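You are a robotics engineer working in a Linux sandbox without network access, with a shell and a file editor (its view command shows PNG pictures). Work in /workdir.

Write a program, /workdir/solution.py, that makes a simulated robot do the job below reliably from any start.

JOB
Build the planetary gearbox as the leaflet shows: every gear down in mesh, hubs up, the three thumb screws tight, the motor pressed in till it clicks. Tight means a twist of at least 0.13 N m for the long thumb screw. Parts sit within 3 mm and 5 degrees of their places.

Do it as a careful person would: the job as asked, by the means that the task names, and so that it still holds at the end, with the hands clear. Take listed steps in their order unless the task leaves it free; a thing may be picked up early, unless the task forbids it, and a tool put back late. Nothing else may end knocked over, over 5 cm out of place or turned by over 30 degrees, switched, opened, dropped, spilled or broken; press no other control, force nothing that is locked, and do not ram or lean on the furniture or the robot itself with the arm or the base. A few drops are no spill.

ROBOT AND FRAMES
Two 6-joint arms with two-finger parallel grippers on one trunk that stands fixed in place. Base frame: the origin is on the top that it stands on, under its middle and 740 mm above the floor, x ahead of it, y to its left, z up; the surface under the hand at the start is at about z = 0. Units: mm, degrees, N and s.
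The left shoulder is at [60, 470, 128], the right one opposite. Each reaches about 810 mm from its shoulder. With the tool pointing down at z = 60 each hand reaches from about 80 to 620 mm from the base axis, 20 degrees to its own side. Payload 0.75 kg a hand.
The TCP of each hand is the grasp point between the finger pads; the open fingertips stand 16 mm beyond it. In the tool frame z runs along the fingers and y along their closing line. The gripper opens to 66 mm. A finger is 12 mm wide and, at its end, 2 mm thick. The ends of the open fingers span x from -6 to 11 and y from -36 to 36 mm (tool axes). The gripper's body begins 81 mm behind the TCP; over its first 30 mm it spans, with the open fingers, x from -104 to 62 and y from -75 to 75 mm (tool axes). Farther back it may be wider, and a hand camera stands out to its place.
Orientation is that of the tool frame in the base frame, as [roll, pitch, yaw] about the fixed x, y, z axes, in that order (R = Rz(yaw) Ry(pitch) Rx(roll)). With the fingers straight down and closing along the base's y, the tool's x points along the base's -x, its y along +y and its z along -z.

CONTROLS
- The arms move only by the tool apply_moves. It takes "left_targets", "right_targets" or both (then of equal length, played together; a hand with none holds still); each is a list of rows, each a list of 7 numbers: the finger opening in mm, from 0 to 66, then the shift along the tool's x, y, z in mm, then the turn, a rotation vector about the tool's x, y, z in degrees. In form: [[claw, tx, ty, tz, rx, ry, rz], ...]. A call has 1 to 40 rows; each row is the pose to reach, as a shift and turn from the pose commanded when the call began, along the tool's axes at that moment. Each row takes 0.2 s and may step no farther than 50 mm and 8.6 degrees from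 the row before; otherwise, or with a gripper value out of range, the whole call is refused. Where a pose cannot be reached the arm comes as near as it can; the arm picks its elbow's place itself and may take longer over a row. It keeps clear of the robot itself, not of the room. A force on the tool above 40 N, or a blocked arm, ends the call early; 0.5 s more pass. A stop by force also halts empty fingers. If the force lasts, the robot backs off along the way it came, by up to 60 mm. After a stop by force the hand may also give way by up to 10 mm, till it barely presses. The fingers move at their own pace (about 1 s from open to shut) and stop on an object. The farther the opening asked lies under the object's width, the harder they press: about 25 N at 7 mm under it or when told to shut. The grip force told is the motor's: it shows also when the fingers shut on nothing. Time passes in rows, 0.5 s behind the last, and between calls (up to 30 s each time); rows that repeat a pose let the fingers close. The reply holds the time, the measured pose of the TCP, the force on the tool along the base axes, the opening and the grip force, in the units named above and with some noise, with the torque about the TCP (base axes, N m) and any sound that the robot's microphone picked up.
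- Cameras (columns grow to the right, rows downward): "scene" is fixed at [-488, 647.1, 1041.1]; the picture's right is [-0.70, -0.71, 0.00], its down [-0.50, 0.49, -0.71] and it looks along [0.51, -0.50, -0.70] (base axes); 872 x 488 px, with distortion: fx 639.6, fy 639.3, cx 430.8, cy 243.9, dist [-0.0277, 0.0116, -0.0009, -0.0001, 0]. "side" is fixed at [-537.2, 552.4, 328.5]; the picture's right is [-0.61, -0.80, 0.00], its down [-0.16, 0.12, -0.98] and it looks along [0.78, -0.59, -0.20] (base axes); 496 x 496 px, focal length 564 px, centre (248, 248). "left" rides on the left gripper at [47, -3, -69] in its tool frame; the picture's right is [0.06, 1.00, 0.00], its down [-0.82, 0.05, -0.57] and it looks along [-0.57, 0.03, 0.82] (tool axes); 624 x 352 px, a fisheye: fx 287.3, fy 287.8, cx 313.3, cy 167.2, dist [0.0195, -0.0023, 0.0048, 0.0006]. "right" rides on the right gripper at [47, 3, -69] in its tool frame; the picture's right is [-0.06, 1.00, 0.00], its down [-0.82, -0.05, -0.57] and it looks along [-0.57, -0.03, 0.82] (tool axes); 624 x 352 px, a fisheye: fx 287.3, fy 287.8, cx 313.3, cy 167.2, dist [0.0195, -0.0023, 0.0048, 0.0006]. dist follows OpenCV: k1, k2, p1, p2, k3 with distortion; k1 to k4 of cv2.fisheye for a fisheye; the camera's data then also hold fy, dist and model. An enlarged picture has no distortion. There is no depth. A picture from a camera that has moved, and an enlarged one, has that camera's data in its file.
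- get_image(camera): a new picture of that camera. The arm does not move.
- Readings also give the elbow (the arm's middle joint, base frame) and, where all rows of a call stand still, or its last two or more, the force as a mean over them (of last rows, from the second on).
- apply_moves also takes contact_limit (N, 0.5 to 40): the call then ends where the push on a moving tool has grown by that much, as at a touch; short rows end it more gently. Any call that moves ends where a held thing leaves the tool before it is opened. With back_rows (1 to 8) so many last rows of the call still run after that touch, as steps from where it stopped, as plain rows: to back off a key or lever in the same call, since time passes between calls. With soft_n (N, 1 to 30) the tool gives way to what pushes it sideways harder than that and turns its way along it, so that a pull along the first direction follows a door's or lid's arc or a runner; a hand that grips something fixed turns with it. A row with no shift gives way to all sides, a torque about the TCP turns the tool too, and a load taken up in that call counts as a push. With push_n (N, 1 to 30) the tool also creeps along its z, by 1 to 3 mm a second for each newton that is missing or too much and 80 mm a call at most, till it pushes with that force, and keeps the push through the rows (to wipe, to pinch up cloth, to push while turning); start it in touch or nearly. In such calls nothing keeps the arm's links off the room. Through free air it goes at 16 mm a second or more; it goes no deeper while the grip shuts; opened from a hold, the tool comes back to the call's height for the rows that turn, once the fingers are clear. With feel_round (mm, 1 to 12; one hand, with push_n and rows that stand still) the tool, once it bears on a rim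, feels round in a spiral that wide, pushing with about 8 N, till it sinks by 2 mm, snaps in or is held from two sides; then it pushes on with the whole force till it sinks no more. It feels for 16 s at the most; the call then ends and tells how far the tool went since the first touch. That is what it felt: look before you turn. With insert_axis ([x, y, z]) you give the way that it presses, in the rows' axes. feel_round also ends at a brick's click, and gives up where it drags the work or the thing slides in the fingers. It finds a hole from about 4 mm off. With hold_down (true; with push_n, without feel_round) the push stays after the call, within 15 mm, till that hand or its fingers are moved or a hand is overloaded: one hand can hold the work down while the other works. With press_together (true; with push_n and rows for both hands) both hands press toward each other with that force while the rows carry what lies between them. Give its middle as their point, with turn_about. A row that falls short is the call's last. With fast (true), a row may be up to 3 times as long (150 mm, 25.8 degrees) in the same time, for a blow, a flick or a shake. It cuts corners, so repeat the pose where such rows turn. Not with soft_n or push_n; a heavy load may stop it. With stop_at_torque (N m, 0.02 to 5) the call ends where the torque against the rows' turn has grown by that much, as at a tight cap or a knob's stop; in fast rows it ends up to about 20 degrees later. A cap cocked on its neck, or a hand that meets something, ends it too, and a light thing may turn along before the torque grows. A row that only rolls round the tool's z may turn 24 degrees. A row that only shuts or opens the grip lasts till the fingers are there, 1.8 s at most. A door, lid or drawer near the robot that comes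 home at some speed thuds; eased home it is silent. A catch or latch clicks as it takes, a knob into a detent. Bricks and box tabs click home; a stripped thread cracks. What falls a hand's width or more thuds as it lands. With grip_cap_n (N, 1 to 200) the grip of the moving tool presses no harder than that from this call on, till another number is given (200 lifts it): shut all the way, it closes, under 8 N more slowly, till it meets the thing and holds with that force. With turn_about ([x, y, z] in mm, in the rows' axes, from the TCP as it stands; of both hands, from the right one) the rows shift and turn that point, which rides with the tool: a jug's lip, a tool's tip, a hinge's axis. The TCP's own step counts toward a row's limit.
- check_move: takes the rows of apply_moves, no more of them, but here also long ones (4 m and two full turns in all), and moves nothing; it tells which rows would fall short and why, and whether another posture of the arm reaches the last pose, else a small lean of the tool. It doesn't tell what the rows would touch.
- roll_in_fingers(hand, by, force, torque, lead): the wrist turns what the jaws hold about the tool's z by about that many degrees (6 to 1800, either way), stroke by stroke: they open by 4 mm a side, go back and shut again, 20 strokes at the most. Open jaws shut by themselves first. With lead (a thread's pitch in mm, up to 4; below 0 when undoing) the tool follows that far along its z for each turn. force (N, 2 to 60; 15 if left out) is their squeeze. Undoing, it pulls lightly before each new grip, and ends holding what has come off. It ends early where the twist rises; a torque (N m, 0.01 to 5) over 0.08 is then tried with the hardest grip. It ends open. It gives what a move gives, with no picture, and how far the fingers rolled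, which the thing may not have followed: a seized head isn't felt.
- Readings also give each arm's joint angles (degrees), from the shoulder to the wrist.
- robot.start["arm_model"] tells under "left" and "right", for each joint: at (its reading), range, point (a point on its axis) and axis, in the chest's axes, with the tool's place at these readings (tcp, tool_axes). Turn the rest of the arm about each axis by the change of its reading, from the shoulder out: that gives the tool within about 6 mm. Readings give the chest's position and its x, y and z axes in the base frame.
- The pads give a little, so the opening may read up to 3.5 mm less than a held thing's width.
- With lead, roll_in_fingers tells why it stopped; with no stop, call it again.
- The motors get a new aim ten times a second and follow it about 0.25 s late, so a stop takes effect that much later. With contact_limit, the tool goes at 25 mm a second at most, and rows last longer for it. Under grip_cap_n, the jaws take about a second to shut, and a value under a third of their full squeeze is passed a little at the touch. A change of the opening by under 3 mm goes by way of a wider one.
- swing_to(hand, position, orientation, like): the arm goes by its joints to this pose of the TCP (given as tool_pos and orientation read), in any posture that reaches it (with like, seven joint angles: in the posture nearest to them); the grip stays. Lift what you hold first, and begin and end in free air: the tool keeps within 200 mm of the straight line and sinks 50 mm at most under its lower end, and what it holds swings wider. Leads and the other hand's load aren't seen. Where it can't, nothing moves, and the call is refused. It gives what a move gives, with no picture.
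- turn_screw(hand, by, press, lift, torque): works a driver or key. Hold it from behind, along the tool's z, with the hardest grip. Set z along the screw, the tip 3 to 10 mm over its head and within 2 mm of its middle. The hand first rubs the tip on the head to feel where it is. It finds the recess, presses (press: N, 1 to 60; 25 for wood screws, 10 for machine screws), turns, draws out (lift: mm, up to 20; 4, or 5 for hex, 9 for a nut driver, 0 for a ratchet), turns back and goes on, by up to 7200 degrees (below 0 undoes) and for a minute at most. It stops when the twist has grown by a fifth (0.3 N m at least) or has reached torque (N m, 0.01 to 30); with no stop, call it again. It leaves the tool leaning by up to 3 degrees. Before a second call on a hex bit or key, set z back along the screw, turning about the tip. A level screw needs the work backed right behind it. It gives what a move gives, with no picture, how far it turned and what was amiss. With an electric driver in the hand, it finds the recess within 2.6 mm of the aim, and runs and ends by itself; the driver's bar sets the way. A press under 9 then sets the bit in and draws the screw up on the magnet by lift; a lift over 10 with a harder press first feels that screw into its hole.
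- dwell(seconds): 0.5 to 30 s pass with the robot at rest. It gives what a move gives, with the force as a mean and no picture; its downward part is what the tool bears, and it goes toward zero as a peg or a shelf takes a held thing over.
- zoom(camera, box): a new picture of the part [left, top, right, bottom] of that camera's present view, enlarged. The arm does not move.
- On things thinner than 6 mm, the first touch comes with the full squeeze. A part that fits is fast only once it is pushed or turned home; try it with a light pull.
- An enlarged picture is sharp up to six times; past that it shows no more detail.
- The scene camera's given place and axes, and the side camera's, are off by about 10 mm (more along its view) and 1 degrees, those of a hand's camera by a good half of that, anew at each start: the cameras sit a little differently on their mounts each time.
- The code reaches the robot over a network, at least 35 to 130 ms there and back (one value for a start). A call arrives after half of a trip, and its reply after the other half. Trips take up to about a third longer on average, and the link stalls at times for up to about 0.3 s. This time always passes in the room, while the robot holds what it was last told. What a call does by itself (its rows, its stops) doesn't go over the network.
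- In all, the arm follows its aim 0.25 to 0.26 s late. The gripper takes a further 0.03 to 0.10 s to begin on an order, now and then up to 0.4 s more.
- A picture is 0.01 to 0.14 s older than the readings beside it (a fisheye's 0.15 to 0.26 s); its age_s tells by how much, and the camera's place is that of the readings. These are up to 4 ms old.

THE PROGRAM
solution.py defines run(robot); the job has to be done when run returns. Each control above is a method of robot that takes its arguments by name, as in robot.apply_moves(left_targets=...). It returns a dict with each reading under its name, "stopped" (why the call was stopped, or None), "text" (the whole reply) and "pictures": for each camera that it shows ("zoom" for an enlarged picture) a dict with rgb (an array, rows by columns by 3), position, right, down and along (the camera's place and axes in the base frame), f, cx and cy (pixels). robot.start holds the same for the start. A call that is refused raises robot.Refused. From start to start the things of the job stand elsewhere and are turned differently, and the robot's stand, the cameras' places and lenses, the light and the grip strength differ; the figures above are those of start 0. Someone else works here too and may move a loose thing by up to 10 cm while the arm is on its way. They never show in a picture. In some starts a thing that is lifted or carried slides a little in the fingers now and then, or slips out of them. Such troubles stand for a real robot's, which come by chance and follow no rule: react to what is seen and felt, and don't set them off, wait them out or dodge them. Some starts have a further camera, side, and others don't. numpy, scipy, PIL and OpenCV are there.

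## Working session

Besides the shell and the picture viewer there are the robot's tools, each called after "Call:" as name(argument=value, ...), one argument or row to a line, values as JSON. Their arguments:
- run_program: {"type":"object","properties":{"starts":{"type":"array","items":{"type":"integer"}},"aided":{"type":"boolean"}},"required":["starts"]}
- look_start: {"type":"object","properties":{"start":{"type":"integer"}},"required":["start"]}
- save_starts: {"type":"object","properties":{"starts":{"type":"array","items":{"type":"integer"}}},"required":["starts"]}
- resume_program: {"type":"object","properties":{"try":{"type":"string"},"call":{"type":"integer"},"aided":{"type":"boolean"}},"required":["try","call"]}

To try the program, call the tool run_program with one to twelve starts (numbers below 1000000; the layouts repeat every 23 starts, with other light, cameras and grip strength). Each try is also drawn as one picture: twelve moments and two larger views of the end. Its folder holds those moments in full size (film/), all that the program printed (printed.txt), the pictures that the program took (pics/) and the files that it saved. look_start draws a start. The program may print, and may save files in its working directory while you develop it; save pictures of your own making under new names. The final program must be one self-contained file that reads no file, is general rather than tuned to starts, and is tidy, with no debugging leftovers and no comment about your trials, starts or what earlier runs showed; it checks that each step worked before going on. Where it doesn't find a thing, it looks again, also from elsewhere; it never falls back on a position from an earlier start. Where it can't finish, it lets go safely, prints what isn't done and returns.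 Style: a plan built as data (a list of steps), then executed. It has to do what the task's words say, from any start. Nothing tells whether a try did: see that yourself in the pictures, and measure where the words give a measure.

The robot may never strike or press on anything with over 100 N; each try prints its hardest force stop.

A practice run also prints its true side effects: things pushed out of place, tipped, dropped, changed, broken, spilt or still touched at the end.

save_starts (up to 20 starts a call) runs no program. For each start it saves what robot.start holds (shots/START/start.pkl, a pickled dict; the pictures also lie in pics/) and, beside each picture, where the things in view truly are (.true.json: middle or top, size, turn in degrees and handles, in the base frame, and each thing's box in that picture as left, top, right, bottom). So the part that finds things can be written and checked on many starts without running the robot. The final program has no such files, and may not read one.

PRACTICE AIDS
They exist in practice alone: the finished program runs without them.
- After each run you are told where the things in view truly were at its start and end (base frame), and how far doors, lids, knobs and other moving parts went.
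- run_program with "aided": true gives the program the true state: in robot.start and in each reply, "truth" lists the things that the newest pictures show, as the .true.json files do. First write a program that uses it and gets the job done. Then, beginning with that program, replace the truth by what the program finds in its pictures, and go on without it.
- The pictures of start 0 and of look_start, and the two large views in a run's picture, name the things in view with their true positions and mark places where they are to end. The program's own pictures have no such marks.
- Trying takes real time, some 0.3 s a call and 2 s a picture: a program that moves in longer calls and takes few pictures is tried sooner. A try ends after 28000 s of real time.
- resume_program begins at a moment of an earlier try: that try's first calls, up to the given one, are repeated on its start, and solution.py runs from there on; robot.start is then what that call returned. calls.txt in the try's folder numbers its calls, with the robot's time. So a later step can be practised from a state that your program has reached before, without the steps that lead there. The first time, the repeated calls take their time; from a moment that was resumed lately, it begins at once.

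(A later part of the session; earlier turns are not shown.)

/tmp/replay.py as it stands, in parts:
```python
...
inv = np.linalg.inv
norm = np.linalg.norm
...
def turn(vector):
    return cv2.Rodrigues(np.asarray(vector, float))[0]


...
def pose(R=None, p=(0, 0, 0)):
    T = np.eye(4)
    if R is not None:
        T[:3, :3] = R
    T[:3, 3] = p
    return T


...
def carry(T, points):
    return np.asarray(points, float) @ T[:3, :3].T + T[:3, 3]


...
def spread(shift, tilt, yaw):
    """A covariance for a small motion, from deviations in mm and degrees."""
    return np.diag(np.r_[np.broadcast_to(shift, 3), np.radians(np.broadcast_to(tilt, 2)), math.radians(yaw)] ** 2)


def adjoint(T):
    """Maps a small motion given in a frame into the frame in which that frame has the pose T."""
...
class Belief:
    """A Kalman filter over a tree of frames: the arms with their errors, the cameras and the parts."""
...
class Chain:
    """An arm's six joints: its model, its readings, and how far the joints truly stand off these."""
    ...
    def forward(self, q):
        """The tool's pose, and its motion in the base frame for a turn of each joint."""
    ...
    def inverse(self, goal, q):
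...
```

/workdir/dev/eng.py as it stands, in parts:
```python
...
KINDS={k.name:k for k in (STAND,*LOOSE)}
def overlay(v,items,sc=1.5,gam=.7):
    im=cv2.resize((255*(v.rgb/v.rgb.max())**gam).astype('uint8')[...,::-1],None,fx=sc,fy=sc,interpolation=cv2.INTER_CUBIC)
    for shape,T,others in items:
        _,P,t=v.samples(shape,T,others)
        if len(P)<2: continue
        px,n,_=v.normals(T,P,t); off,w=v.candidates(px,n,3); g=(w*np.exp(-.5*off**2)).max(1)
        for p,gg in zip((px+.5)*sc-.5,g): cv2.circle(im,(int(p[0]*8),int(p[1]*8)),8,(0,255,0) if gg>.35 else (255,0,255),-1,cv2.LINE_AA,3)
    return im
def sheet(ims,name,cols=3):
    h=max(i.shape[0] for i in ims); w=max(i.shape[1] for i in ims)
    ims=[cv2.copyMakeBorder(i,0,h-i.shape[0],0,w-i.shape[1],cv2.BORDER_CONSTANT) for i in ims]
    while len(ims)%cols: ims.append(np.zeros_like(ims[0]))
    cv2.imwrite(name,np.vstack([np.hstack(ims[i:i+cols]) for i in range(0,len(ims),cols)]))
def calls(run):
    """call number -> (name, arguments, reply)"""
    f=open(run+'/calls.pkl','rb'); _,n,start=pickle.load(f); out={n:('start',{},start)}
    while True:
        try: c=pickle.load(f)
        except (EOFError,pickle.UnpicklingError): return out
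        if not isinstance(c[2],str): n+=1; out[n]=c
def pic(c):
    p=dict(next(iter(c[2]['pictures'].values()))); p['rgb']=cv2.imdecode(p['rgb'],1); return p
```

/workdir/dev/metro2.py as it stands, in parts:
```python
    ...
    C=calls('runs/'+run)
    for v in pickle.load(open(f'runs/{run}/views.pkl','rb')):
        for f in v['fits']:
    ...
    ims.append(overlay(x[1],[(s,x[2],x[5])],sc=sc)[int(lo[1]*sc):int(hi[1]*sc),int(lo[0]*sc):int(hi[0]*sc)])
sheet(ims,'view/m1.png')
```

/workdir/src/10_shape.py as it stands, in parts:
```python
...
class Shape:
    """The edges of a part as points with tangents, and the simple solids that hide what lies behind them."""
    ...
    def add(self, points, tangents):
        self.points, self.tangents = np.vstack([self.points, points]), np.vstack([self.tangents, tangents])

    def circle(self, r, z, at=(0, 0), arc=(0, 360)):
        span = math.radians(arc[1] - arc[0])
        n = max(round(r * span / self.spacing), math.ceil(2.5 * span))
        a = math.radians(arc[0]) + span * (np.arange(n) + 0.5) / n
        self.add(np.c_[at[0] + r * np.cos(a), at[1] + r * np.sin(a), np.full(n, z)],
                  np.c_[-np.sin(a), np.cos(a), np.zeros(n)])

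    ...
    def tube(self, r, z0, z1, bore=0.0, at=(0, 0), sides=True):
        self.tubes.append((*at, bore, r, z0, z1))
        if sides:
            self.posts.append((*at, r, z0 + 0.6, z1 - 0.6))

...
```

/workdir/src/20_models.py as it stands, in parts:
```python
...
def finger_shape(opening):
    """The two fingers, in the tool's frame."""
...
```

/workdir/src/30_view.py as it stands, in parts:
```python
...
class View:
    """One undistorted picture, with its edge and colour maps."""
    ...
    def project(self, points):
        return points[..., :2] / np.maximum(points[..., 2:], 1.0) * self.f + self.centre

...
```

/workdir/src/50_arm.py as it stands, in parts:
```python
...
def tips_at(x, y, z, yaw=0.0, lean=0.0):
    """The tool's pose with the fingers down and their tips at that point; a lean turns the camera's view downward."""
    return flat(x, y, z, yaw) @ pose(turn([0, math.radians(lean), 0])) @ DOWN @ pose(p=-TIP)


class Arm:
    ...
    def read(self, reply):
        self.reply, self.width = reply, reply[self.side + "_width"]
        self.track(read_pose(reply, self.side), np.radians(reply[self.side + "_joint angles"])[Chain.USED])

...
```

```bash
cd /workdir && cat > /tmp/s6.py <<'E'
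exec(open('/workdir/dev/eng.py').read())
st=pickle.load(open('shots/0/start.pkl','rb')); ch=Chain(Belief(),st,'right')
print(ch.points,'\n',np.degrees(ch.limits).T,'\n',np.degrees(ch.zero)); print('wrist in tool',carry(inv(ch.home),ch.points[4]),carry(inv(ch.home),ch.points[3]), 'upper',norm(ch.points[2]-ch.points[1]),'fore',norm(ch.points[4]-ch.points[2]))
def show(tag,T):
    q=ch.inverse(T,np.radians([76,24,75,0,80,66])); print(tag,np.degrees(q),'err %.1f'%norm(ch.forward(q)[0][:3,3]-T[:3,3]),'reach %.0f'%norm(carry(T,carry(inv(ch.home),ch.points[4]))-ch.points[1]))
show('done',tips_at(208,-1,220,7))
for lean in (0,-15,-25): show(f'far {lean}',tips_at(203,49,235,75,lean))
show('motor',tips_at(227,7,190,0)); show('tight',tips_at(275,0,131,0)); show('lid',tips_at(227,7,140,0))
for yaw in (0,45,90,-45): show(f'pick {yaw}',tips_at(17,-344,105,yaw,-22))
ys=[]
for s in range(23):
    d=json.load(open(f'shots/{s}/pics/000_scene.true.json'))['things']
    ys.append([[*t['centre'][:2],t['yaw']] for t in d if 'stand' in t['name']][0])
print(np.array(ys).T)
E
python3 /tmp/s6.py
```

```text
[[  60.  -470.    79.9]
 [  60.  -470.   127.9]
 [  98.7 -469.9  431.3]
 [ 298.5 -469.4  422.3]
 [ 398.4 -469.2  417.7]
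 [ 396.8 -469.4  313. ]] 
 [[-175. -104.    2. -175. -105. -175.]
 [ 175.   70.  178.  175.  126.  175.]] 
 [ 0.14 -3.96 96.55 -0.11 88.29  0.03]
wrist in tool [  -0.06   -0.   -199.72] [  99.89   -0.08 -202.85] upper 305.85823513516846 fore 300.00923319124695
done [ 72.21  30.5   44.11   0.05 105.4   65.18] err 0.0 reach 581
far 0 [ 74.6   44.62  17.94   0.   117.48  -0.44] err 25.1 reach 630
far -15 [74.55 28.69 45.53  0.12 90.82 -0.47] err 0.0 reach 579
far -25 [74.52 18.56 64.11  0.21 72.37 -0.54] err 0.0 reach 542
motor [ 70.43  32.57  46.45   0.05 100.98  70.4 ] err 0.0 reach 577
tight [65.16 34.21 54.98  0.04 90.82 65.12] err 0.0 reach 562
lid [70.43 31.17 58.45  0.05 90.39 70.39] err 0.0 reach 555
pick 0 [133.95 -31.19 142.57 -15.69  84.45 137.62] err 0.0 reach 250
pick 45 [144.4  -44.74 149.6  -22.02  79.7  104.21] err 0.0 reach 215
pick 90 [132.15 -61.55 154.83 -15.41  70.73  45.17] err 0.0 reach 189
pick -45 [118.49 -24.18 137.75  -6.1   87.57 164.85] err 0.0 reach 273
[[195. 164. 227. 145. 160. 145. 174. 133. 170. 136. 181. 157. 156. 163. 152. 134. 145. 157. 136. 148. 153. 157. 164.]
 [ -3.   3.  -7.   4.   0.   3.  -2.  -7.  -5.  -4.   2.   2.  -7.  -2.  -1.   4.   0.   8. -12.  -2.  -5.   0.   1.]
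 [-95. -99. -95. -89. -92. -81. -80. -88. -95. -83. -83. -97. -94. -87. -82. -84. -90. -93. -90. -97. -84. -87. -83.]]
```

View /workdir/runs/015_start1/film.png

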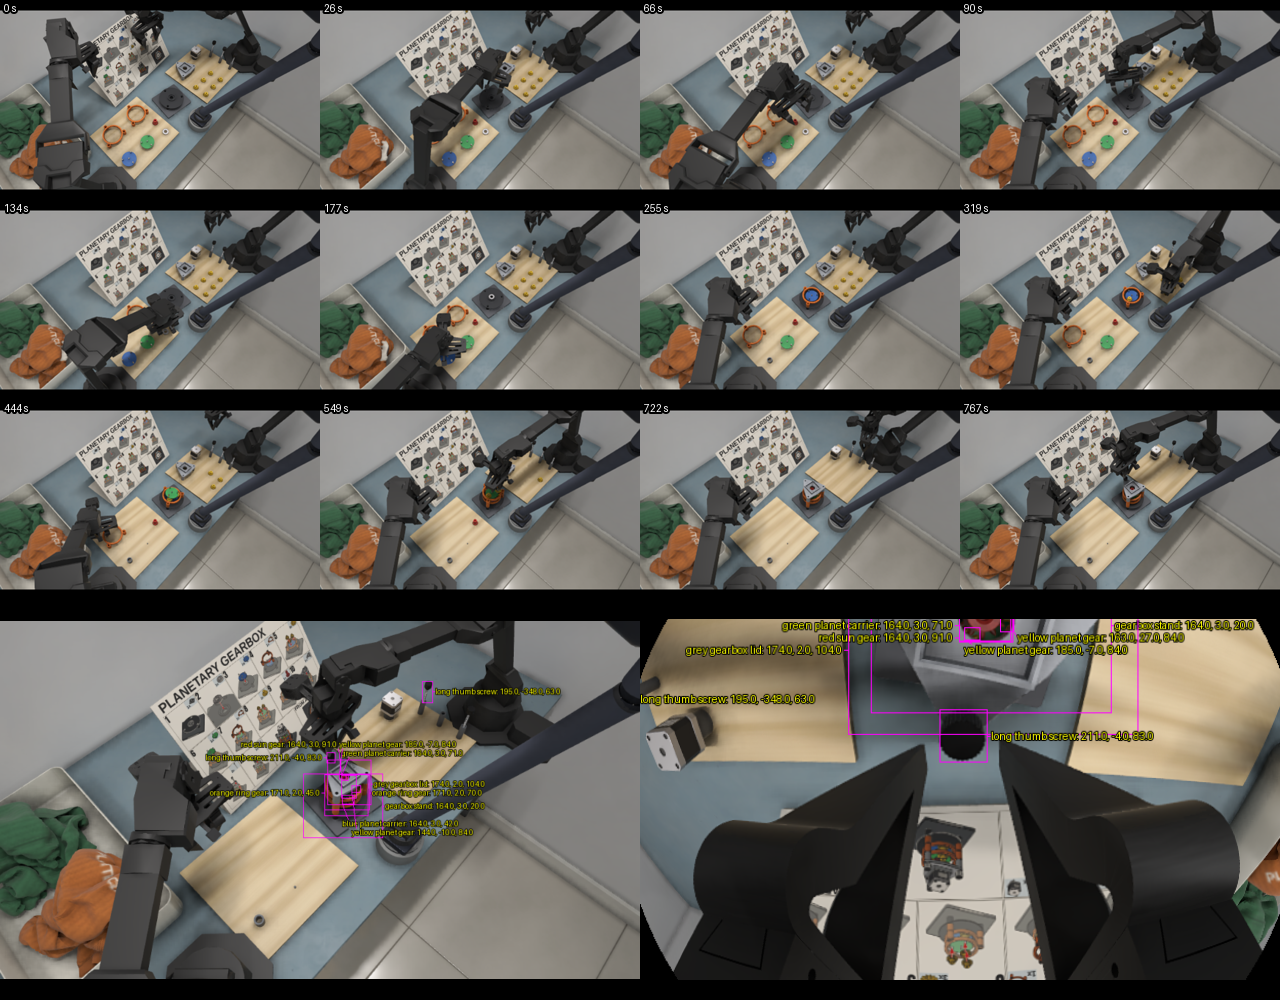

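```bash
cd /workdir && cat > dev/show.py <<'E'
"""show.py RUN call [call ...]: the pictures of these calls with the models as they were believed after the fits."""
exec(open('/workdir/dev/eng.py').read())
run='runs/'+sys.argv[1]; C=calls(run); V={v['call']:v for v in pickle.load(open(run+'/views.pkl','rb'))}; ims=[]
for n in map(int,sys.argv[2:]):
    v=V[abs(n)]; items=[]
    for f in v['fits'] if n>0 else []:
        others=[(finger_shape(round(v['width'])),*f['others'][0][1:])]+[(KINDS[o[0]].shape,*o[1:]) for o in f['others'][1:] if o[0] in KINDS]
        items.append((KINDS[f['kind']].shape,f['T'],others))
    im=overlay(View(pic(C[abs(n)])),items,sc=float(os.environ.get('SC',1))); cv2.putText(im,str(n),(5,20),0,.6,(0,255,255),2); ims.append(im)
sheet(ims,'view/m1.png',min(3,len(ims)))
E
python3 dev/show.py 015_start1 414 423 426 -423 424 433
```

```text
(no output)
```

View /workdir/view/m1.png

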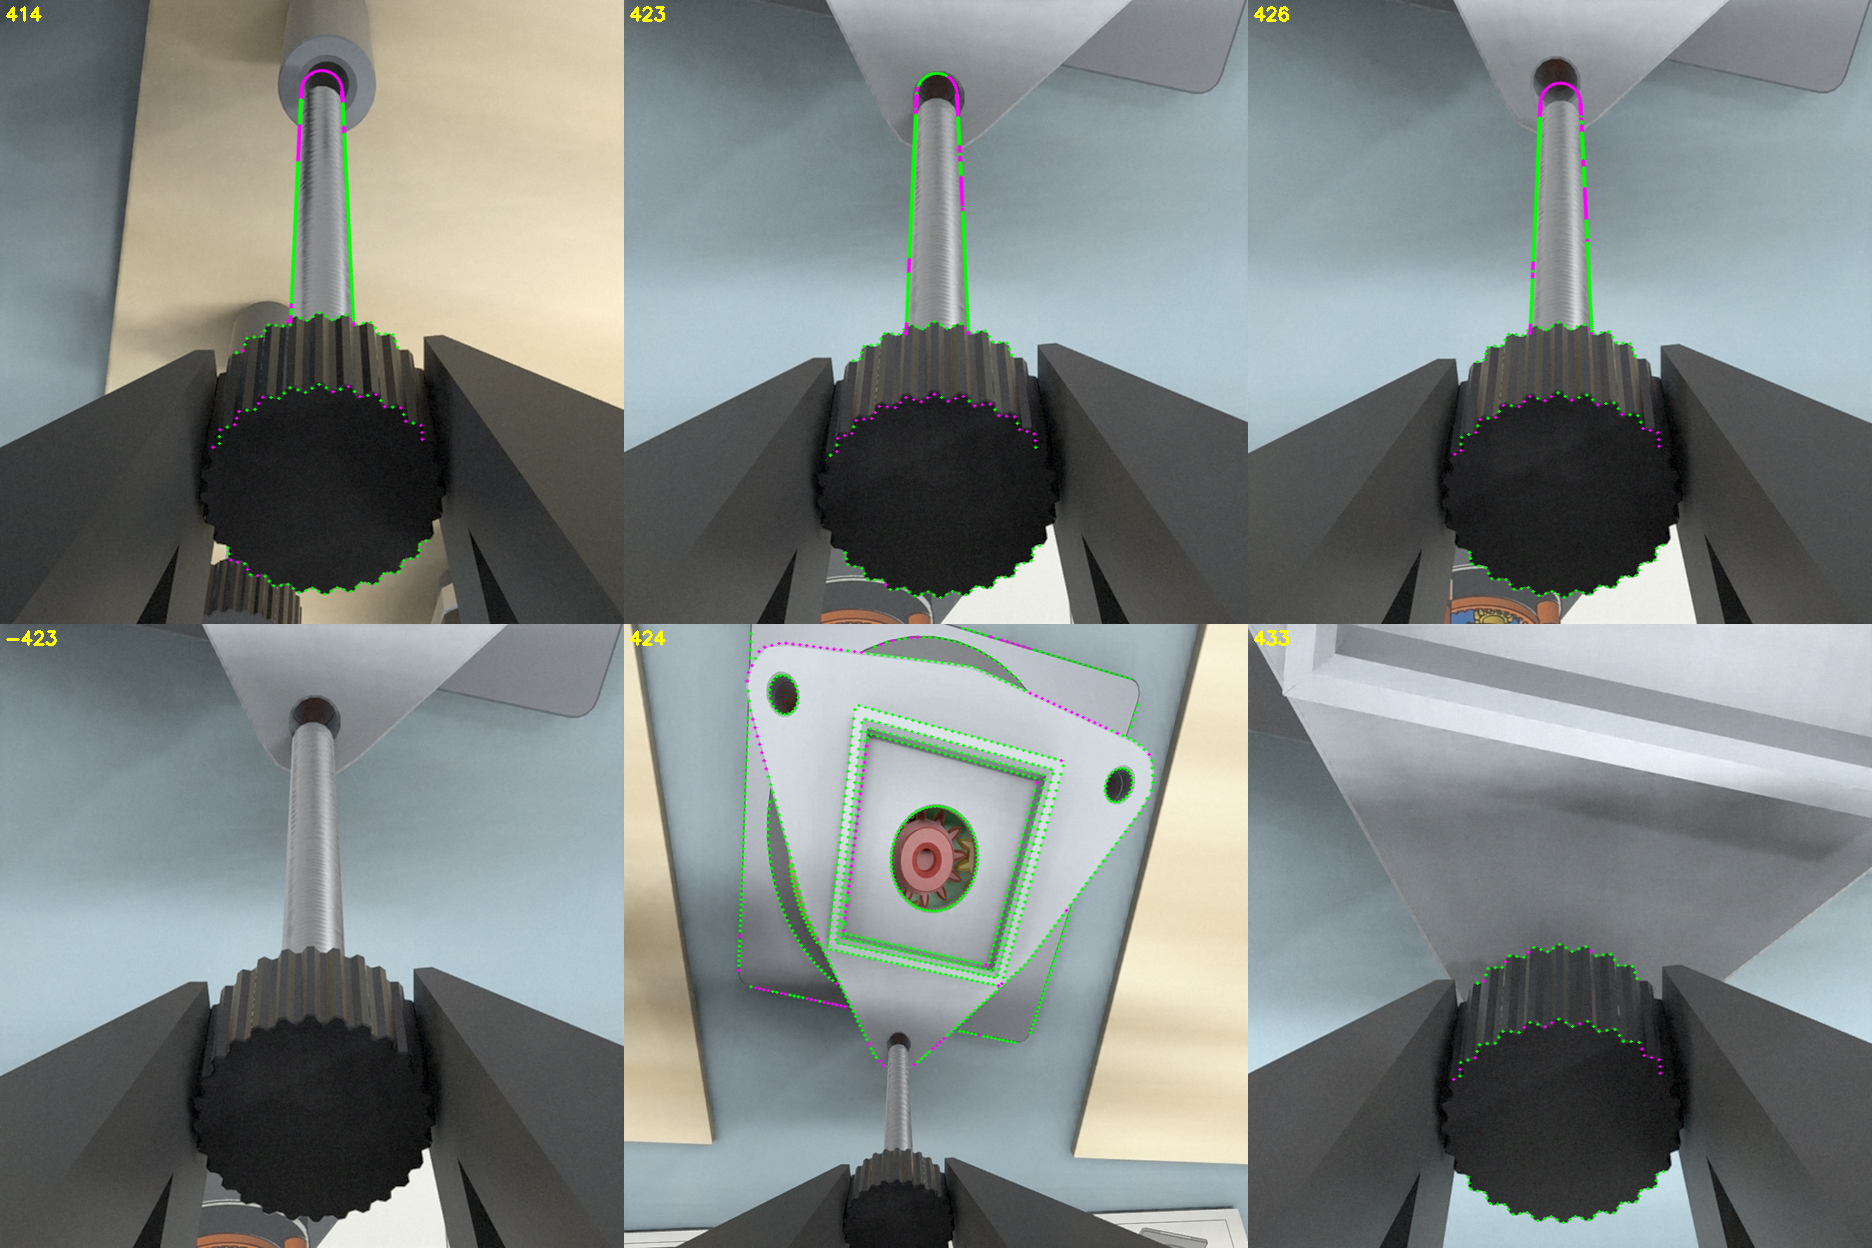

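```bash
cd /workdir && cat > /tmp/s7.py <<'E'
exec(open('/workdir/dev/eng.py').read())
C=calls('runs/015_start1'); V={v['call']:v for v in pickle.load(open('runs/015_start1/views.pkl','rb'))}
def screw(z1,sh,R1=8.76):
    s=Shape(1.6,360/28)
    a=np.arange(112)*math.pi/56
    for z,R in ((107,8.76),(z1,R1)):
        r,rate=R+.27*np.cos(28*a),-.27*28*np.sin(28*a)
        t=np.c_[rate*np.cos(a)-r*np.sin(a),rate*np.sin(a)+r*np.cos(a),0*a]
        s.add(np.c_[r*np.cos(a),r*np.sin(a),0*a+z],t/norm(t,axis=1,keepdims=True))
    s.tube(8.5,z1,107,sides=False); s.tube(sh,.6,90)
    s.spacing=.2; s.circle(sh,.6); s.spacing=1.2
    return s
ims=[]
for z1,sh in ((95.3,2.9),(95,2.9),(95,2.8),(95,2.7),(94.8,2.8),(95.2,2.8)):
    s=screw(z1,sh); out=[]
    for n in (414,416,423,426):
        v=View(pic(C[n])); f=V[n]['fits'][0]; others=[(finger_shape(round(V[n]['width'])),*f['others'][0][1:])]
        tool=inv(V[n]['camera'])@V[n]['tool']
        T=f['T']; ax=T[:3,:3].T@tool[:3,1]; A=pose(p=(0,0,100))
        T0=T@A@pose(turn(ax*math.radians(1.3 if n!=423 else 2)))@inv(A)
        T1=T@A@pose(turn(-ax*math.radians(1.3 if n!=423 else 2)))@inv(A)
        T0=T0 if v.project(T0[:3,3])[1]>v.project(T1[:3,3])[1] else T1
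        cov=adjoint(A)@spread(.5,.5,1)@adjoint(A).T
        fit=v.fit(s,T0,cov,others,reaches=(9,6,4,3)); L=inv(tool)@fit.T
        out.append(f"{fit.score:.2f} tip {L[:3,3]} head {carry(L,[0,0,107])}")
        if (z1,sh)==(95,2.8): ims.append(overlay(v,[(s,fit.T,others)],sc=3)[100:600,700:1150])
    print(z1,sh,*out,sep=' | ')
sheet(ims,'view/m1.png',4)
E
python3 /tmp/s7.py
```

```text
95.3 | 2.9 | 0.54 tip [  1.17  -0.02 111.07] head [ 1.97 -0.02  4.07] | 0.57 tip [  1.21  -0.17 111.1 ] head [ 1.92 -0.02  4.1 ] | 0.58 tip [  1.18  -0.1  111.09] head [ 1.9  -0.01  4.09] | 0.54 tip [  1.16  -0.22 111.14] head [ 1.91 -0.01  4.14]
95 | 2.9 | 0.54 tip [  1.07  -0.01 111.45] head [ 1.67 -0.01  4.45] | 0.57 tip [  1.13  -0.18 111.42] head [ 1.66 -0.05  4.42] | 0.58 tip [  1.1   -0.09 111.36] head [ 1.69 -0.04  4.36] | 0.54 tip [  1.08  -0.23 111.46] head [ 1.66 -0.04  4.46]
95 | 2.8 | 0.54 tip [  1.11   0.17 111.56] head [1.59 0.03 4.57] | 0.53 tip [  1.19  -0.39 111.46] head [ 1.64 -0.06  4.46] | 0.55 tip [  1.14   0.13 111.42] head [ 1.65 -0.01  4.42] | 0.53 tip [  1.16  -0.43 111.51] head [ 1.62 -0.06  4.51]
95 | 2.7 | 0.50 tip [  1.23   0.21 111.55] head [1.6  0.03 4.55] | 0.53 tip [  1.32   0.01 111.47] head [ 1.63 -0.05  4.47] | 0.54 tip [  1.19  -0.5  111.42] head [ 1.65 -0.04  4.42] | 0.52 tip [  1.27  -0.08 111.53] head [ 1.61 -0.04  4.53]
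94.8 | 2.8 | 0.54 tip [  1.05   0.17 111.76] head [1.44 0.02 4.76] | 0.52 tip [  1.12  -0.41 111.63] head [ 1.51 -0.07  4.63] | 0.53 tip [  1.09   0.13 111.59] head [ 1.52 -0.02  4.6 ] | 0.51 tip [  1.09  -0.44 111.68] head [ 1.49 -0.07  4.69]
95.2 | 2.8 | 0.54 tip [  1.18   0.18 111.3 ] head [1.8  0.01 4.3 ] | 0.53 tip [  1.25  -0.38 111.28] head [ 1.78 -0.04  4.28] | 0.55 tip [  1.2    0.13 111.25] head [1.79 0.   4.25] | 0.53 tip [  1.22  -0.42 111.31] head [ 1.78 -0.04  4.31]
```

View /workdir/view/m1.png

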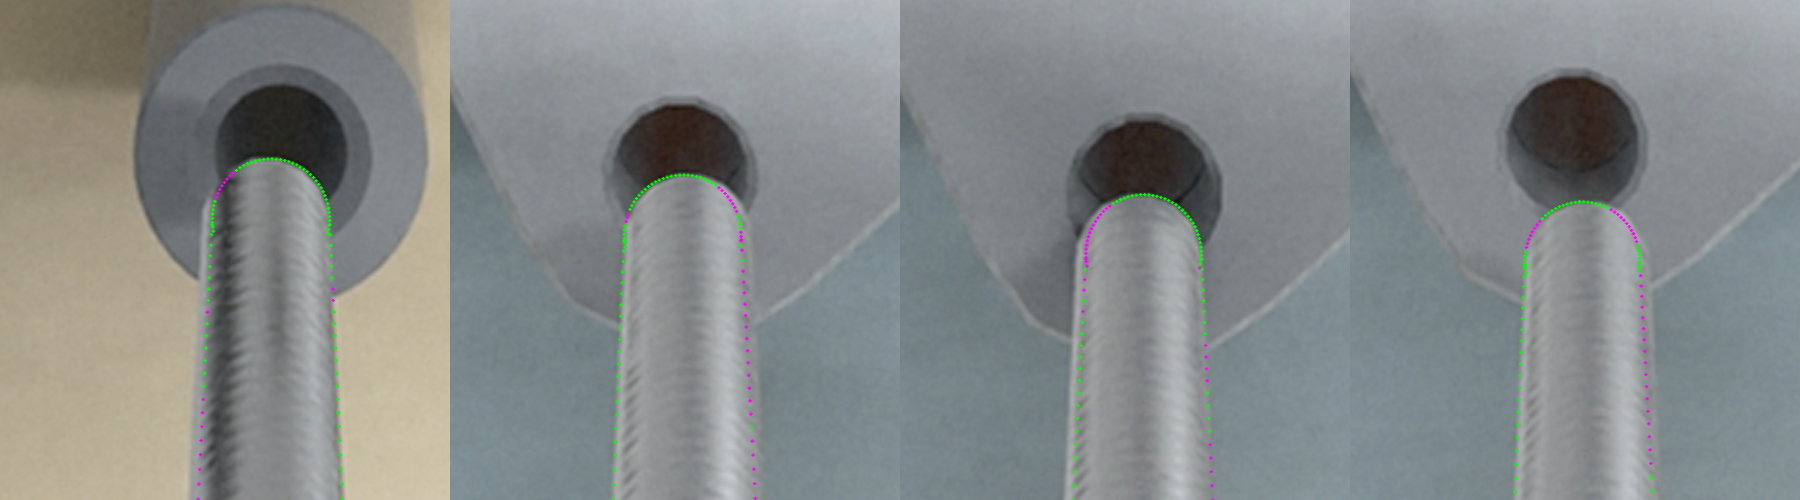

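```bash
cd /workdir; wc -l src/*.py; cat src/00_head.py src/10_shape.py src/20_models.py
```

```text
   89 src/00_head.py
   94 src/10_shape.py
  218 src/20_models.py
  246 src/30_view.py
  147 src/40_belief.py
  165 src/50_arm.py
  215 src/60_cell.py
  150 src/70_build.py
   19 src/80_plan.py
 1343 total
"""Builds the planetary gearbox of the leaflet with two arms and their hand cameras.

Every part is known as a wire model. Fitting these models to enlarged hand-camera pictures tells
where the parts lie, how a part sits in the fingers and how the arm's readings differ from the truth.
"""
import functools
import itertools
import math
from dataclasses import dataclass

import cv2
import numpy as np
from scipy.linalg import block_diag
from scipy.spatial import ConvexHull
from scipy.spatial.transform import Rotation

inv = np.linalg.inv
norm = np.linalg.norm


# ---------------------------------------------------------------- rigid motions (mm, radians)

def turn(vector):
    return cv2.Rodrigues(np.asarray(vector, float))[0]


def turn_vector(R):
    return Rotation.from_matrix(R).as_rotvec()


def pose(R=None, p=(0, 0, 0)):
    T = np.eye(4)
    if R is not None:
        T[:3, :3] = R
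    T[:3, 3] = p
    return T


def flat(x=0.0, y=0.0, z=0.0, yaw=0.0):
    """An upright pose; the yaw is in degrees."""
    return pose(turn([0, 0, math.radians(yaw)]), (x, y, z))


def yaw_of(T):
    return math.degrees(math.atan2(T[1, 0] - T[0, 1], T[0, 0] + T[1, 1]))


def upright(T):
    return flat(*T[:3, 3], yaw_of(T))


def tilt_of(T):
    return math.degrees(math.acos(min(1.0, max(-1.0, T[2, 2]))))


def wrap(angle, period=360.0):
    return (angle + period / 2) % period - period / 2


def twist(v):
    """The small motion with the shift v[:3] and the rotation vector v[3:]."""
    return pose(turn(v[3:]), v[:3])


def untwist(T):
    return np.r_[T[:3, 3], turn_vector(T[:3, :3])]


def carry(T, points):
    return np.asarray(points, float) @ T[:3, :3].T + T[:3, 3]


def polar(radius, degrees):
    return radius * math.cos(math.radians(degrees)), radius * math.sin(math.radians(degrees))


def spread(shift, tilt, yaw):
    """A covariance for a small motion, from deviations in mm and degrees."""
    return np.diag(np.r_[np.broadcast_to(shift, 3), np.radians(np.broadcast_to(tilt, 2)), math.radians(yaw)] ** 2)


def adjoint(T):
    """Maps a small motion given in a frame into the frame in which that frame has the pose T."""
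    R, (x, y, z) = T[:3, :3], T[:3, 3]
    A = np.zeros((6, 6))
    A[:3, :3] = A[3:, 3:] = R
    A[:3, 3:] = np.array([[0, -z, y], [z, 0, -x], [-y, x, 0]]) @ R
    return A


# ---------------------------------------------------------------- wire models

class Shape:
    """The edges of a part as points with tangents, and the simple solids that hide what lies behind them."""

    def __init__(self, spacing, period=0.0, colour=None):
        self.spacing, self.period, self.colour = spacing, period, colour
        self.points, self.tangents, self.paint = np.zeros((0, 3)), np.zeros((0, 3)), np.zeros((0, 3))
        self.posts, self.tubes, self.blocks, self.folds = [], [], [], np.zeros((0, 4, 3))

    def add(self, points, tangents):
        self.points, self.tangents = np.vstack([self.points, points]), np.vstack([self.tangents, tangents])

    def circle(self, r, z, at=(0, 0), arc=(0, 360)):
        span = math.radians(arc[1] - arc[0])
        n = max(round(r * span / self.spacing), math.ceil(2.5 * span))
        a = math.radians(arc[0]) + span * (np.arange(n) + 0.5) / n
        self.add(np.c_[at[0] + r * np.cos(a), at[1] + r * np.sin(a), np.full(n, z)],
                  np.c_[-np.sin(a), np.cos(a), np.zeros(n)])

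    def line(self, a, b):
        a, b = np.array(a, float), np.array(b, float)
        n = max(1, round(norm(b - a) / self.spacing))
        self.add(a + np.outer((np.arange(n) + 0.5) / n, b - a), np.tile((b - a) / norm(b - a), (n, 1)))

    def outline(self, corners, z):
        for a, b in zip(corners, [*corners[1:], corners[0]]):
            self.line([*a, z], [*b, z])

    def tube(self, r, z0, z1, bore=0.0, at=(0, 0), sides=True):
        self.tubes.append((*at, bore, r, z0, z1))
        if sides:
            self.posts.append((*at, r, z0 + 0.6, z1 - 0.6))

    def block(self, corners):
        planes = ConvexHull(corners).equations
        self.blocks.append(planes[np.unique(planes.round(4), axis=0, return_index=True)[1]])

    def solid(self, corners, keep):
        """A block whose edges show only where they form its outline; keep says which points of them count."""
        self.block(corners)
        hull = ConvexHull(corners)
        for face, neighbours, plane in zip(hull.simplices, hull.neighbors, hull.equations[:, :3]):
            for k, other in enumerate(hull.equations[neighbours, :3]):
                if plane @ other < 0.9999 and tuple(plane) < tuple(other):
                    edge = Shape(self.spacing)
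                    edge.line(*hull.points[np.delete(face, k)])
                    folds = [[[p, t, plane, other]] for p, t in zip(edge.points, edge.tangents) if keep(p)]
                    self.folds = np.vstack([self.folds, *folds])

    def prism(self, corners, z0, z1):
        self.block([[*c, z] for c in corners for z in (z0, z1)])

    def painted(self, r, z, at=(0, 0), n=12):
        """Marks a ring of spots that show the part's colour."""
        self.paint = np.vstack([self.paint, [[*np.add(at, polar(r, 360 * (i + 0.5) / n)), z] for i in range(n)]])

    def edges(self, eye):
        """All edge points and their tangents, with the flanks of the round posts as seen from the eye."""
        facing = np.einsum("nk,nfk->nf", eye - self.folds[:, 0], self.folds[:, 2:]) > 0
        outline = self.folds[facing[:, 0] != facing[:, 1]]
        points, tangents = [self.points, outline[:, 0]], [self.tangents, outline[:, 1]]
        for x, y, r, z0, z1 in self.posts:
            away = math.hypot(eye[0] - x, eye[1] - y)
            n = max(1, round((z1 - z0) / self.spacing / 1.5))
            for side in (-1, 1):
                a = math.atan2(eye[1] - y, eye[0] - x) + side * math.acos(min(1.0, r / away))
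                points.append(np.c_[np.full(n, x + r * math.cos(a)), np.full(n, y + r * math.sin(a)),
                                    z0 + (z1 - z0) * (np.arange(n) + 0.5) / n])
                tangents.append(np.tile([0, 0, 1.0], (n, 1)))
        return np.vstack(points), np.vstack(tangents)

    def hides(self, points, eye, margin):
        """Which points the solids, grown by the margin, hide from the eye."""
        ray = eye - points
        ray[np.abs(ray) < 1e-9] = 1e-9
        hidden = np.zeros(len(points), bool)
        if self.tubes:
            x, y, bore, r, z0, z1 = np.array(self.tubes).T[:, :, None]
            ta, tb = (z0 - margin - points[:, 2]) / ray[:, 2], (z1 + margin - points[:, 2]) / ray[:, 2]
            t0, t1 = np.maximum(np.minimum(ta, tb), 0), np.minimum(np.maximum(ta, tb), 1)
            px, py, dx, dy = points[:, 0] - x, points[:, 1] - y, ray[:, 0], ray[:, 1]
            nearest = np.clip(-(px * dx + py * dy) / (dx * dx + dy * dy), t0, t1)
            least, first, last = (np.hypot(px + t * dx, py + t * dy) for t in (nearest, t0, t1))
            in_wall = (bore == 0) | (np.maximum(first, last) > bore - margin)
            hidden |= ((t0 < t1) & (least < r + margin) & in_wall).any(0)
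        for planes in self.blocks:
            gap, rate = points @ planes[:, :3].T + planes[:, 3] - margin, ray @ planes[:, :3].T
            t = -gap / np.where(np.abs(rate) < 1e-9, 1e-9, rate)
            enter = np.where(rate < -1e-9, t, 0).max(1).clip(0)
            hidden |= enter < np.where(rate >= -1e-9, t, 1).min(1).clip(None, 1)
        return hidden


# ---------------------------------------------------------------- the parts (origin at the foot, z up)

THIRDS = (0, 120, 240)
LEGS = [polar(48, a) for a in THIRDS]
PINS = [polar(24, a + 60) for a in THIRDS]
DOWN = pose(np.diag([-1.0, 1.0, -1.0]))
TIP = np.array([2.5, 0.0, 16.0])


def hue_band(middle, half, least_saturation):
    return lambda hue, saturation, value: ((np.abs(wrap(hue - middle)) < half) & (saturation > least_saturation)
                                           & (value > 0.05))


COLOURS = {"blue": hue_band(218, 22, 0.45), "green": hue_band(130, 35, 0.33), "orange": hue_band(24, 11, 0.55),
           "yellow": hue_band(51, 14, 0.5), "red": hue_band(2, 13, 0.5)}


def turned(degrees, points):
    return [tuple(carry(flat(yaw=degrees), [x, y, 0])[:2]) for x, y in points]


def square(half, cut=0.0):
    corner = [(half, half - cut), (half - cut, half)] if cut else [(half, half)]
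    return [p for a in range(0, 360, 90) for p in turned(a, corner)]


def stand_shape():
    s = Shape(2.0, 360)
    for side in (-1, 1):
        s.line([side * 64.9, -65, 12.55], [side * 64.9, 65, 12.55])
        s.line([-60, side * 69.85, 12.55], [60, side * 69.85, 12.55])
    s.circle(56.75, 34.75)
    s.tube(56.75, 31, 34.75, bore=7.9, sides=False)
    s.spacing = 1.2
    for r, z in ((18.73, 40), (18.73, 34.75), (14.15, 39.7), (14.15, 36.65), (7.93, 36.65)):
        s.circle(r, z)
    s.tube(18.73, 34.75, 39.2, bore=14.15, sides=False)
    s.spacing = 0.8
    for at in LEGS:
        s.circle(5.3, 34.75, at)
    return s


def bearing_shape():
    s = Shape(1.0)
    for r, z in ((14, 7.54), (13.46, 8), (11.92, 8), (8.01, 8), (6.47, 8), (5.93, 7.54), (14, 0.5)):
        s.circle(r, z)
    s.tube(14, 0, 7.54, bore=5.93)
    return s


def carrier_shape(top, colour):
    s = Shape(1.2, 120, colour)
    s.circle(28.89, top)
    s.circle(28.89, top - 5.4)
    s.tube(28.89, top - 5.4, top, sides=False)
    s.painted(15, top)
    s.spacing = 0.6
    for at, height in [(at, 15.4) for at in PINS] + [((0, 0), 8.4)]:
        s.circle(2.1, top + height, at)
        s.circle(3.0, top + height - 1.38, at)
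        s.tube(3.0, top, top + height - 1.38, at=at)
    return s


def ring_shape():
    s = Shape(1.3, 120, "orange")
    s.tube(42.49, 19.6, 28, bore=36, sides=False)
    s.painted(40.4, 28, n=24)
    for a, at in zip(THIRDS, LEGS):
        s.circle(42.49, 28, arc=(a + 8, a + 112))
        s.circle(42.49, 19.6, arc=(a + 8, a + 112))
        s.circle(7.93, 28, at, arc=(a - 135, a + 135))
        s.circle(6.01, 28, at)
        s.circle(5.18, 27.33, at)
        s.circle(7.93, 3.2, at)
        s.tube(7.93, 3.2, 27, at=at)
    for a in range(5, 360, 10):
        s.circle(38.25, 28, arc=(a - 2, a + 2))
    return s


def gear_shape(height, mouth, bore, colour):
    s = Shape(0.6, 30, colour)
    for r, z in ((7.5, height - 0.5), (7.5, 8.53), (mouth, height), (bore, height + 0.9 * (bore - mouth) - 0.2)):
        s.circle(r, z)
    s.tube(7.5, 8.53, height - 0.5, bore=bore)
    s.tube(9.6, 0.5, 8.53, sides=False)
    s.painted(5.8, height)
    s.painted(8.6, 8.6)
    tooth = [[r, side * w, z] for r, w in ((9, 1.56), (11.83, 1.38), (13.6, 0.44)) for side in (-1, 1) for z in (1.85, 6.83)]
    for a in range(0, 360, 30):
        ridge = carry(flat(yaw=a), [[9.7, -0.8, 8.53], [13.2, 0, 8.53], [9.7, 0.8, 8.53]])
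        for start, end in zip(ridge, [*ridge[1:], carry(flat(yaw=30), ridge[0])]):
            s.line(start, end)
        s.circle(9.6, 0.5, arc=(a + 9, a + 21))
        s.solid(np.vstack([carry(flat(yaw=a), tooth), ridge]), lambda p: norm(p[:2]) > 10 and p[2] < 7.9)
    return s


def lid_shape():
    s = Shape(1.5, 360)
    edge = [p for a in THIRDS for p in turned(a, [(53, -6.83), (56.15, -2.95), (56.15, 2.95), (53, 6.83), polar(37.1, 60)])]
    s.outline(edge, 34.57)
    s.outline(edge, 27.22)
    s.prism(edge, 27.22, 34.57)
    for half, z in ((24.36, 45), (22.5, 45), (21.3, 43.77), (24.36, 34.57), (21.3, 34.57)):
        s.outline(square(half), z)
    for a in range(0, 360, 90):
        s.prism(turned(a, [(x, y) for x in (21.3, 24.36) for y in (-24.36, 24.36)]), 34.57, 43.77)
    s.spacing = 1.0
    s.circle(11.39, 34.57)
    for at in LEGS:
        s.circle(3.28, 34.57, at)
        s.circle(8, 3, at)
        s.tube(8, 3, 27.22, at=at)
    return s


def screw_shape():
    s = Shape(0.6, 360 / 28)
    a = np.arange(112) * math.pi / 56
    r, rate = 8.76 + 0.27 * np.cos(28 * a), -0.27 * 28 * np.sin(28 * a)
    tangents = np.c_[rate * np.cos(a) - r * np.sin(a), rate * np.sin(a) + r * np.cos(a), 0 * a]
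    for z in (107, 95.3):
        s.add(np.c_[r * np.cos(a), r * np.sin(a), 0 * a + z], tangents / norm(tangents, axis=1, keepdims=True))
    s.tube(8.5, 95.3, 107, sides=False)
    s.tube(2.9, 0.6, 90)
    s.spacing = 0.25
    s.circle(2.9, 0.6)
    return s


def motor_shape():
    s = Shape(1.2, 90)
    for z in (39.6, 31.75, 8.1, 0):
        s.outline(square(21, 4.4), z)
    s.prism(square(21, 4.4), 0, 39.6)
    s.spacing = 0.7
    s.circle(4.38, 39.6)
    for at in square(15.5):
        s.circle(2.7, 39.6, at)
    return s


@functools.lru_cache(maxsize=64)
def finger_shape(opening):
    """The two fingers, in the tool's frame."""
    s = Shape(1.2)
    for side in (-1, 1):
        def spot(x, y, z, slope=(0, 0), back=0):
            return [x + slope[0] * back, side * (opening / 2 + y + slope[1] * back), z - back]
        near, outer, far, notch = (8.33, 0.05, 16.2), (8.33, 1.77, 16.2), (-1.49, -0.08, 15.9), (2.02, 1.88, -1.34)
        s.line(spot(*near), spot(*far))
        for corner, slope, back in ((outer, (0.198, 0.444), 35), (far, (-0.364, 0.102), 45),
                                    (notch, (0.184, 0.108), 12), (notch, (-0.36, 0.1), 20)):
            s.line(spot(*corner), spot(*corner, slope, back))
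        rails = ((near, (0.198, 0.102)), (outer, (0.198, 0.444)), (far, (-0.364, 0.102)), ((-1.49, 1.7, 15.9), (-0.364, 0.444)))
        s.block([spot(*corner, slope, back) for corner, slope in rails for back in (0, 75)])
    return s


@functools.lru_cache
def holder_shape(radius, top):
    s = Shape(1.0)
    s.tube(radius, top - 45, top)
    return s


def top_view(circles=(), corners=(), colour=None, paint=0.0):
    """The outline by which a part is first spotted from above."""
    s = Shape(2.0, 90 if corners else 0, colour)
    for r in circles:
        s.circle(r, 0)
    if corners:
        s.outline(corners, 0)
    if colour:
        s.painted(paint, 0)
    return s


@dataclass(eq=False)
class Kind:
    """What is known of a kind of part."""
    name: str
    count: int
    shape: Shape
    outline: Shape
    level: float        # of the outline, over the foot
    radius: float
    height: float
    width: float = 0.0  # between the fingers
    grip: tuple = ()    # where the fingertips go: away from the axis, over the foot
    grip_step: int = 15     # degrees between the possible grips
    grip_start: int = 0
    below: float = 0.0  # how far it reaches under its origin
    rests: float = 8.0  # the usual height of its origin over the table
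    holder: tuple = ()  # the radius and the top of the tube that it stands in


STAND = Kind("stand", 1, stand_shape(), top_view((56.75, 18.7)), 34.75, 95, 40, rests=0)
BEARING = Kind("bearing", 1, bearing_shape(), top_view((13.8, 12, 8, 6.2)), 8, 14, 8, 28, (0, 4.4))
BLUE = Kind("blue carrier", 1, carrier_shape(32.6, "blue"), top_view((28.9,), colour="blue", paint=15), 32.6, 29, 48,
            57.8, (0, 27), holder=(12, 26))
GREEN = Kind("green carrier", 1, carrier_shape(24.6, "green"), top_view((28.9,), colour="green", paint=15), 24.6, 29, 40,
             57.8, (0, 19.6))
RING = Kind("ring gear", 2, ring_shape(), top_view((42.5,), colour="orange", paint=40), 28, 56, 28, 8.5, (38.3, 20.5), 120, 60)
PLANET = Kind("planet gear", 6, gear_shape(17.5, 3.6, 3.2, "yellow"), top_view((7.45, 3.15), colour="yellow", paint=5.5),
              17.5, 13.6, 17.5, 15, (0, 10.8))
SUN = Kind("sun gear", 1, gear_shape(30.3, 4.18, 2.71, "red"), top_view((7.45, 4), colour="red", paint=5.5),
           30.3, 13.6, 30.3, 15, (0, 20))
LID = Kind("lid", 1, lid_shape(), top_view((11.4,), square(23.5)), 45, 56, 45, 48.7, (0, 36.5), 90)
SCREW = Kind("thumb screw", 3, screw_shape(), top_view((8.8,)), 107, 9, 107, 17.8, (0, 95), rests=9, holder=(7.3, 45))
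MOTOR = Kind("motor", 1, motor_shape(), top_view((4.4,), square(21, 4.4)), 39.6, 27, 39.6, 42, (0, 27), 90,
             below=24, rests=35, holder=(15, 0))
LOOSE = (BLUE, GREEN, RING, PLANET, SUN, LID, MOTOR, SCREW, BEARING)
```

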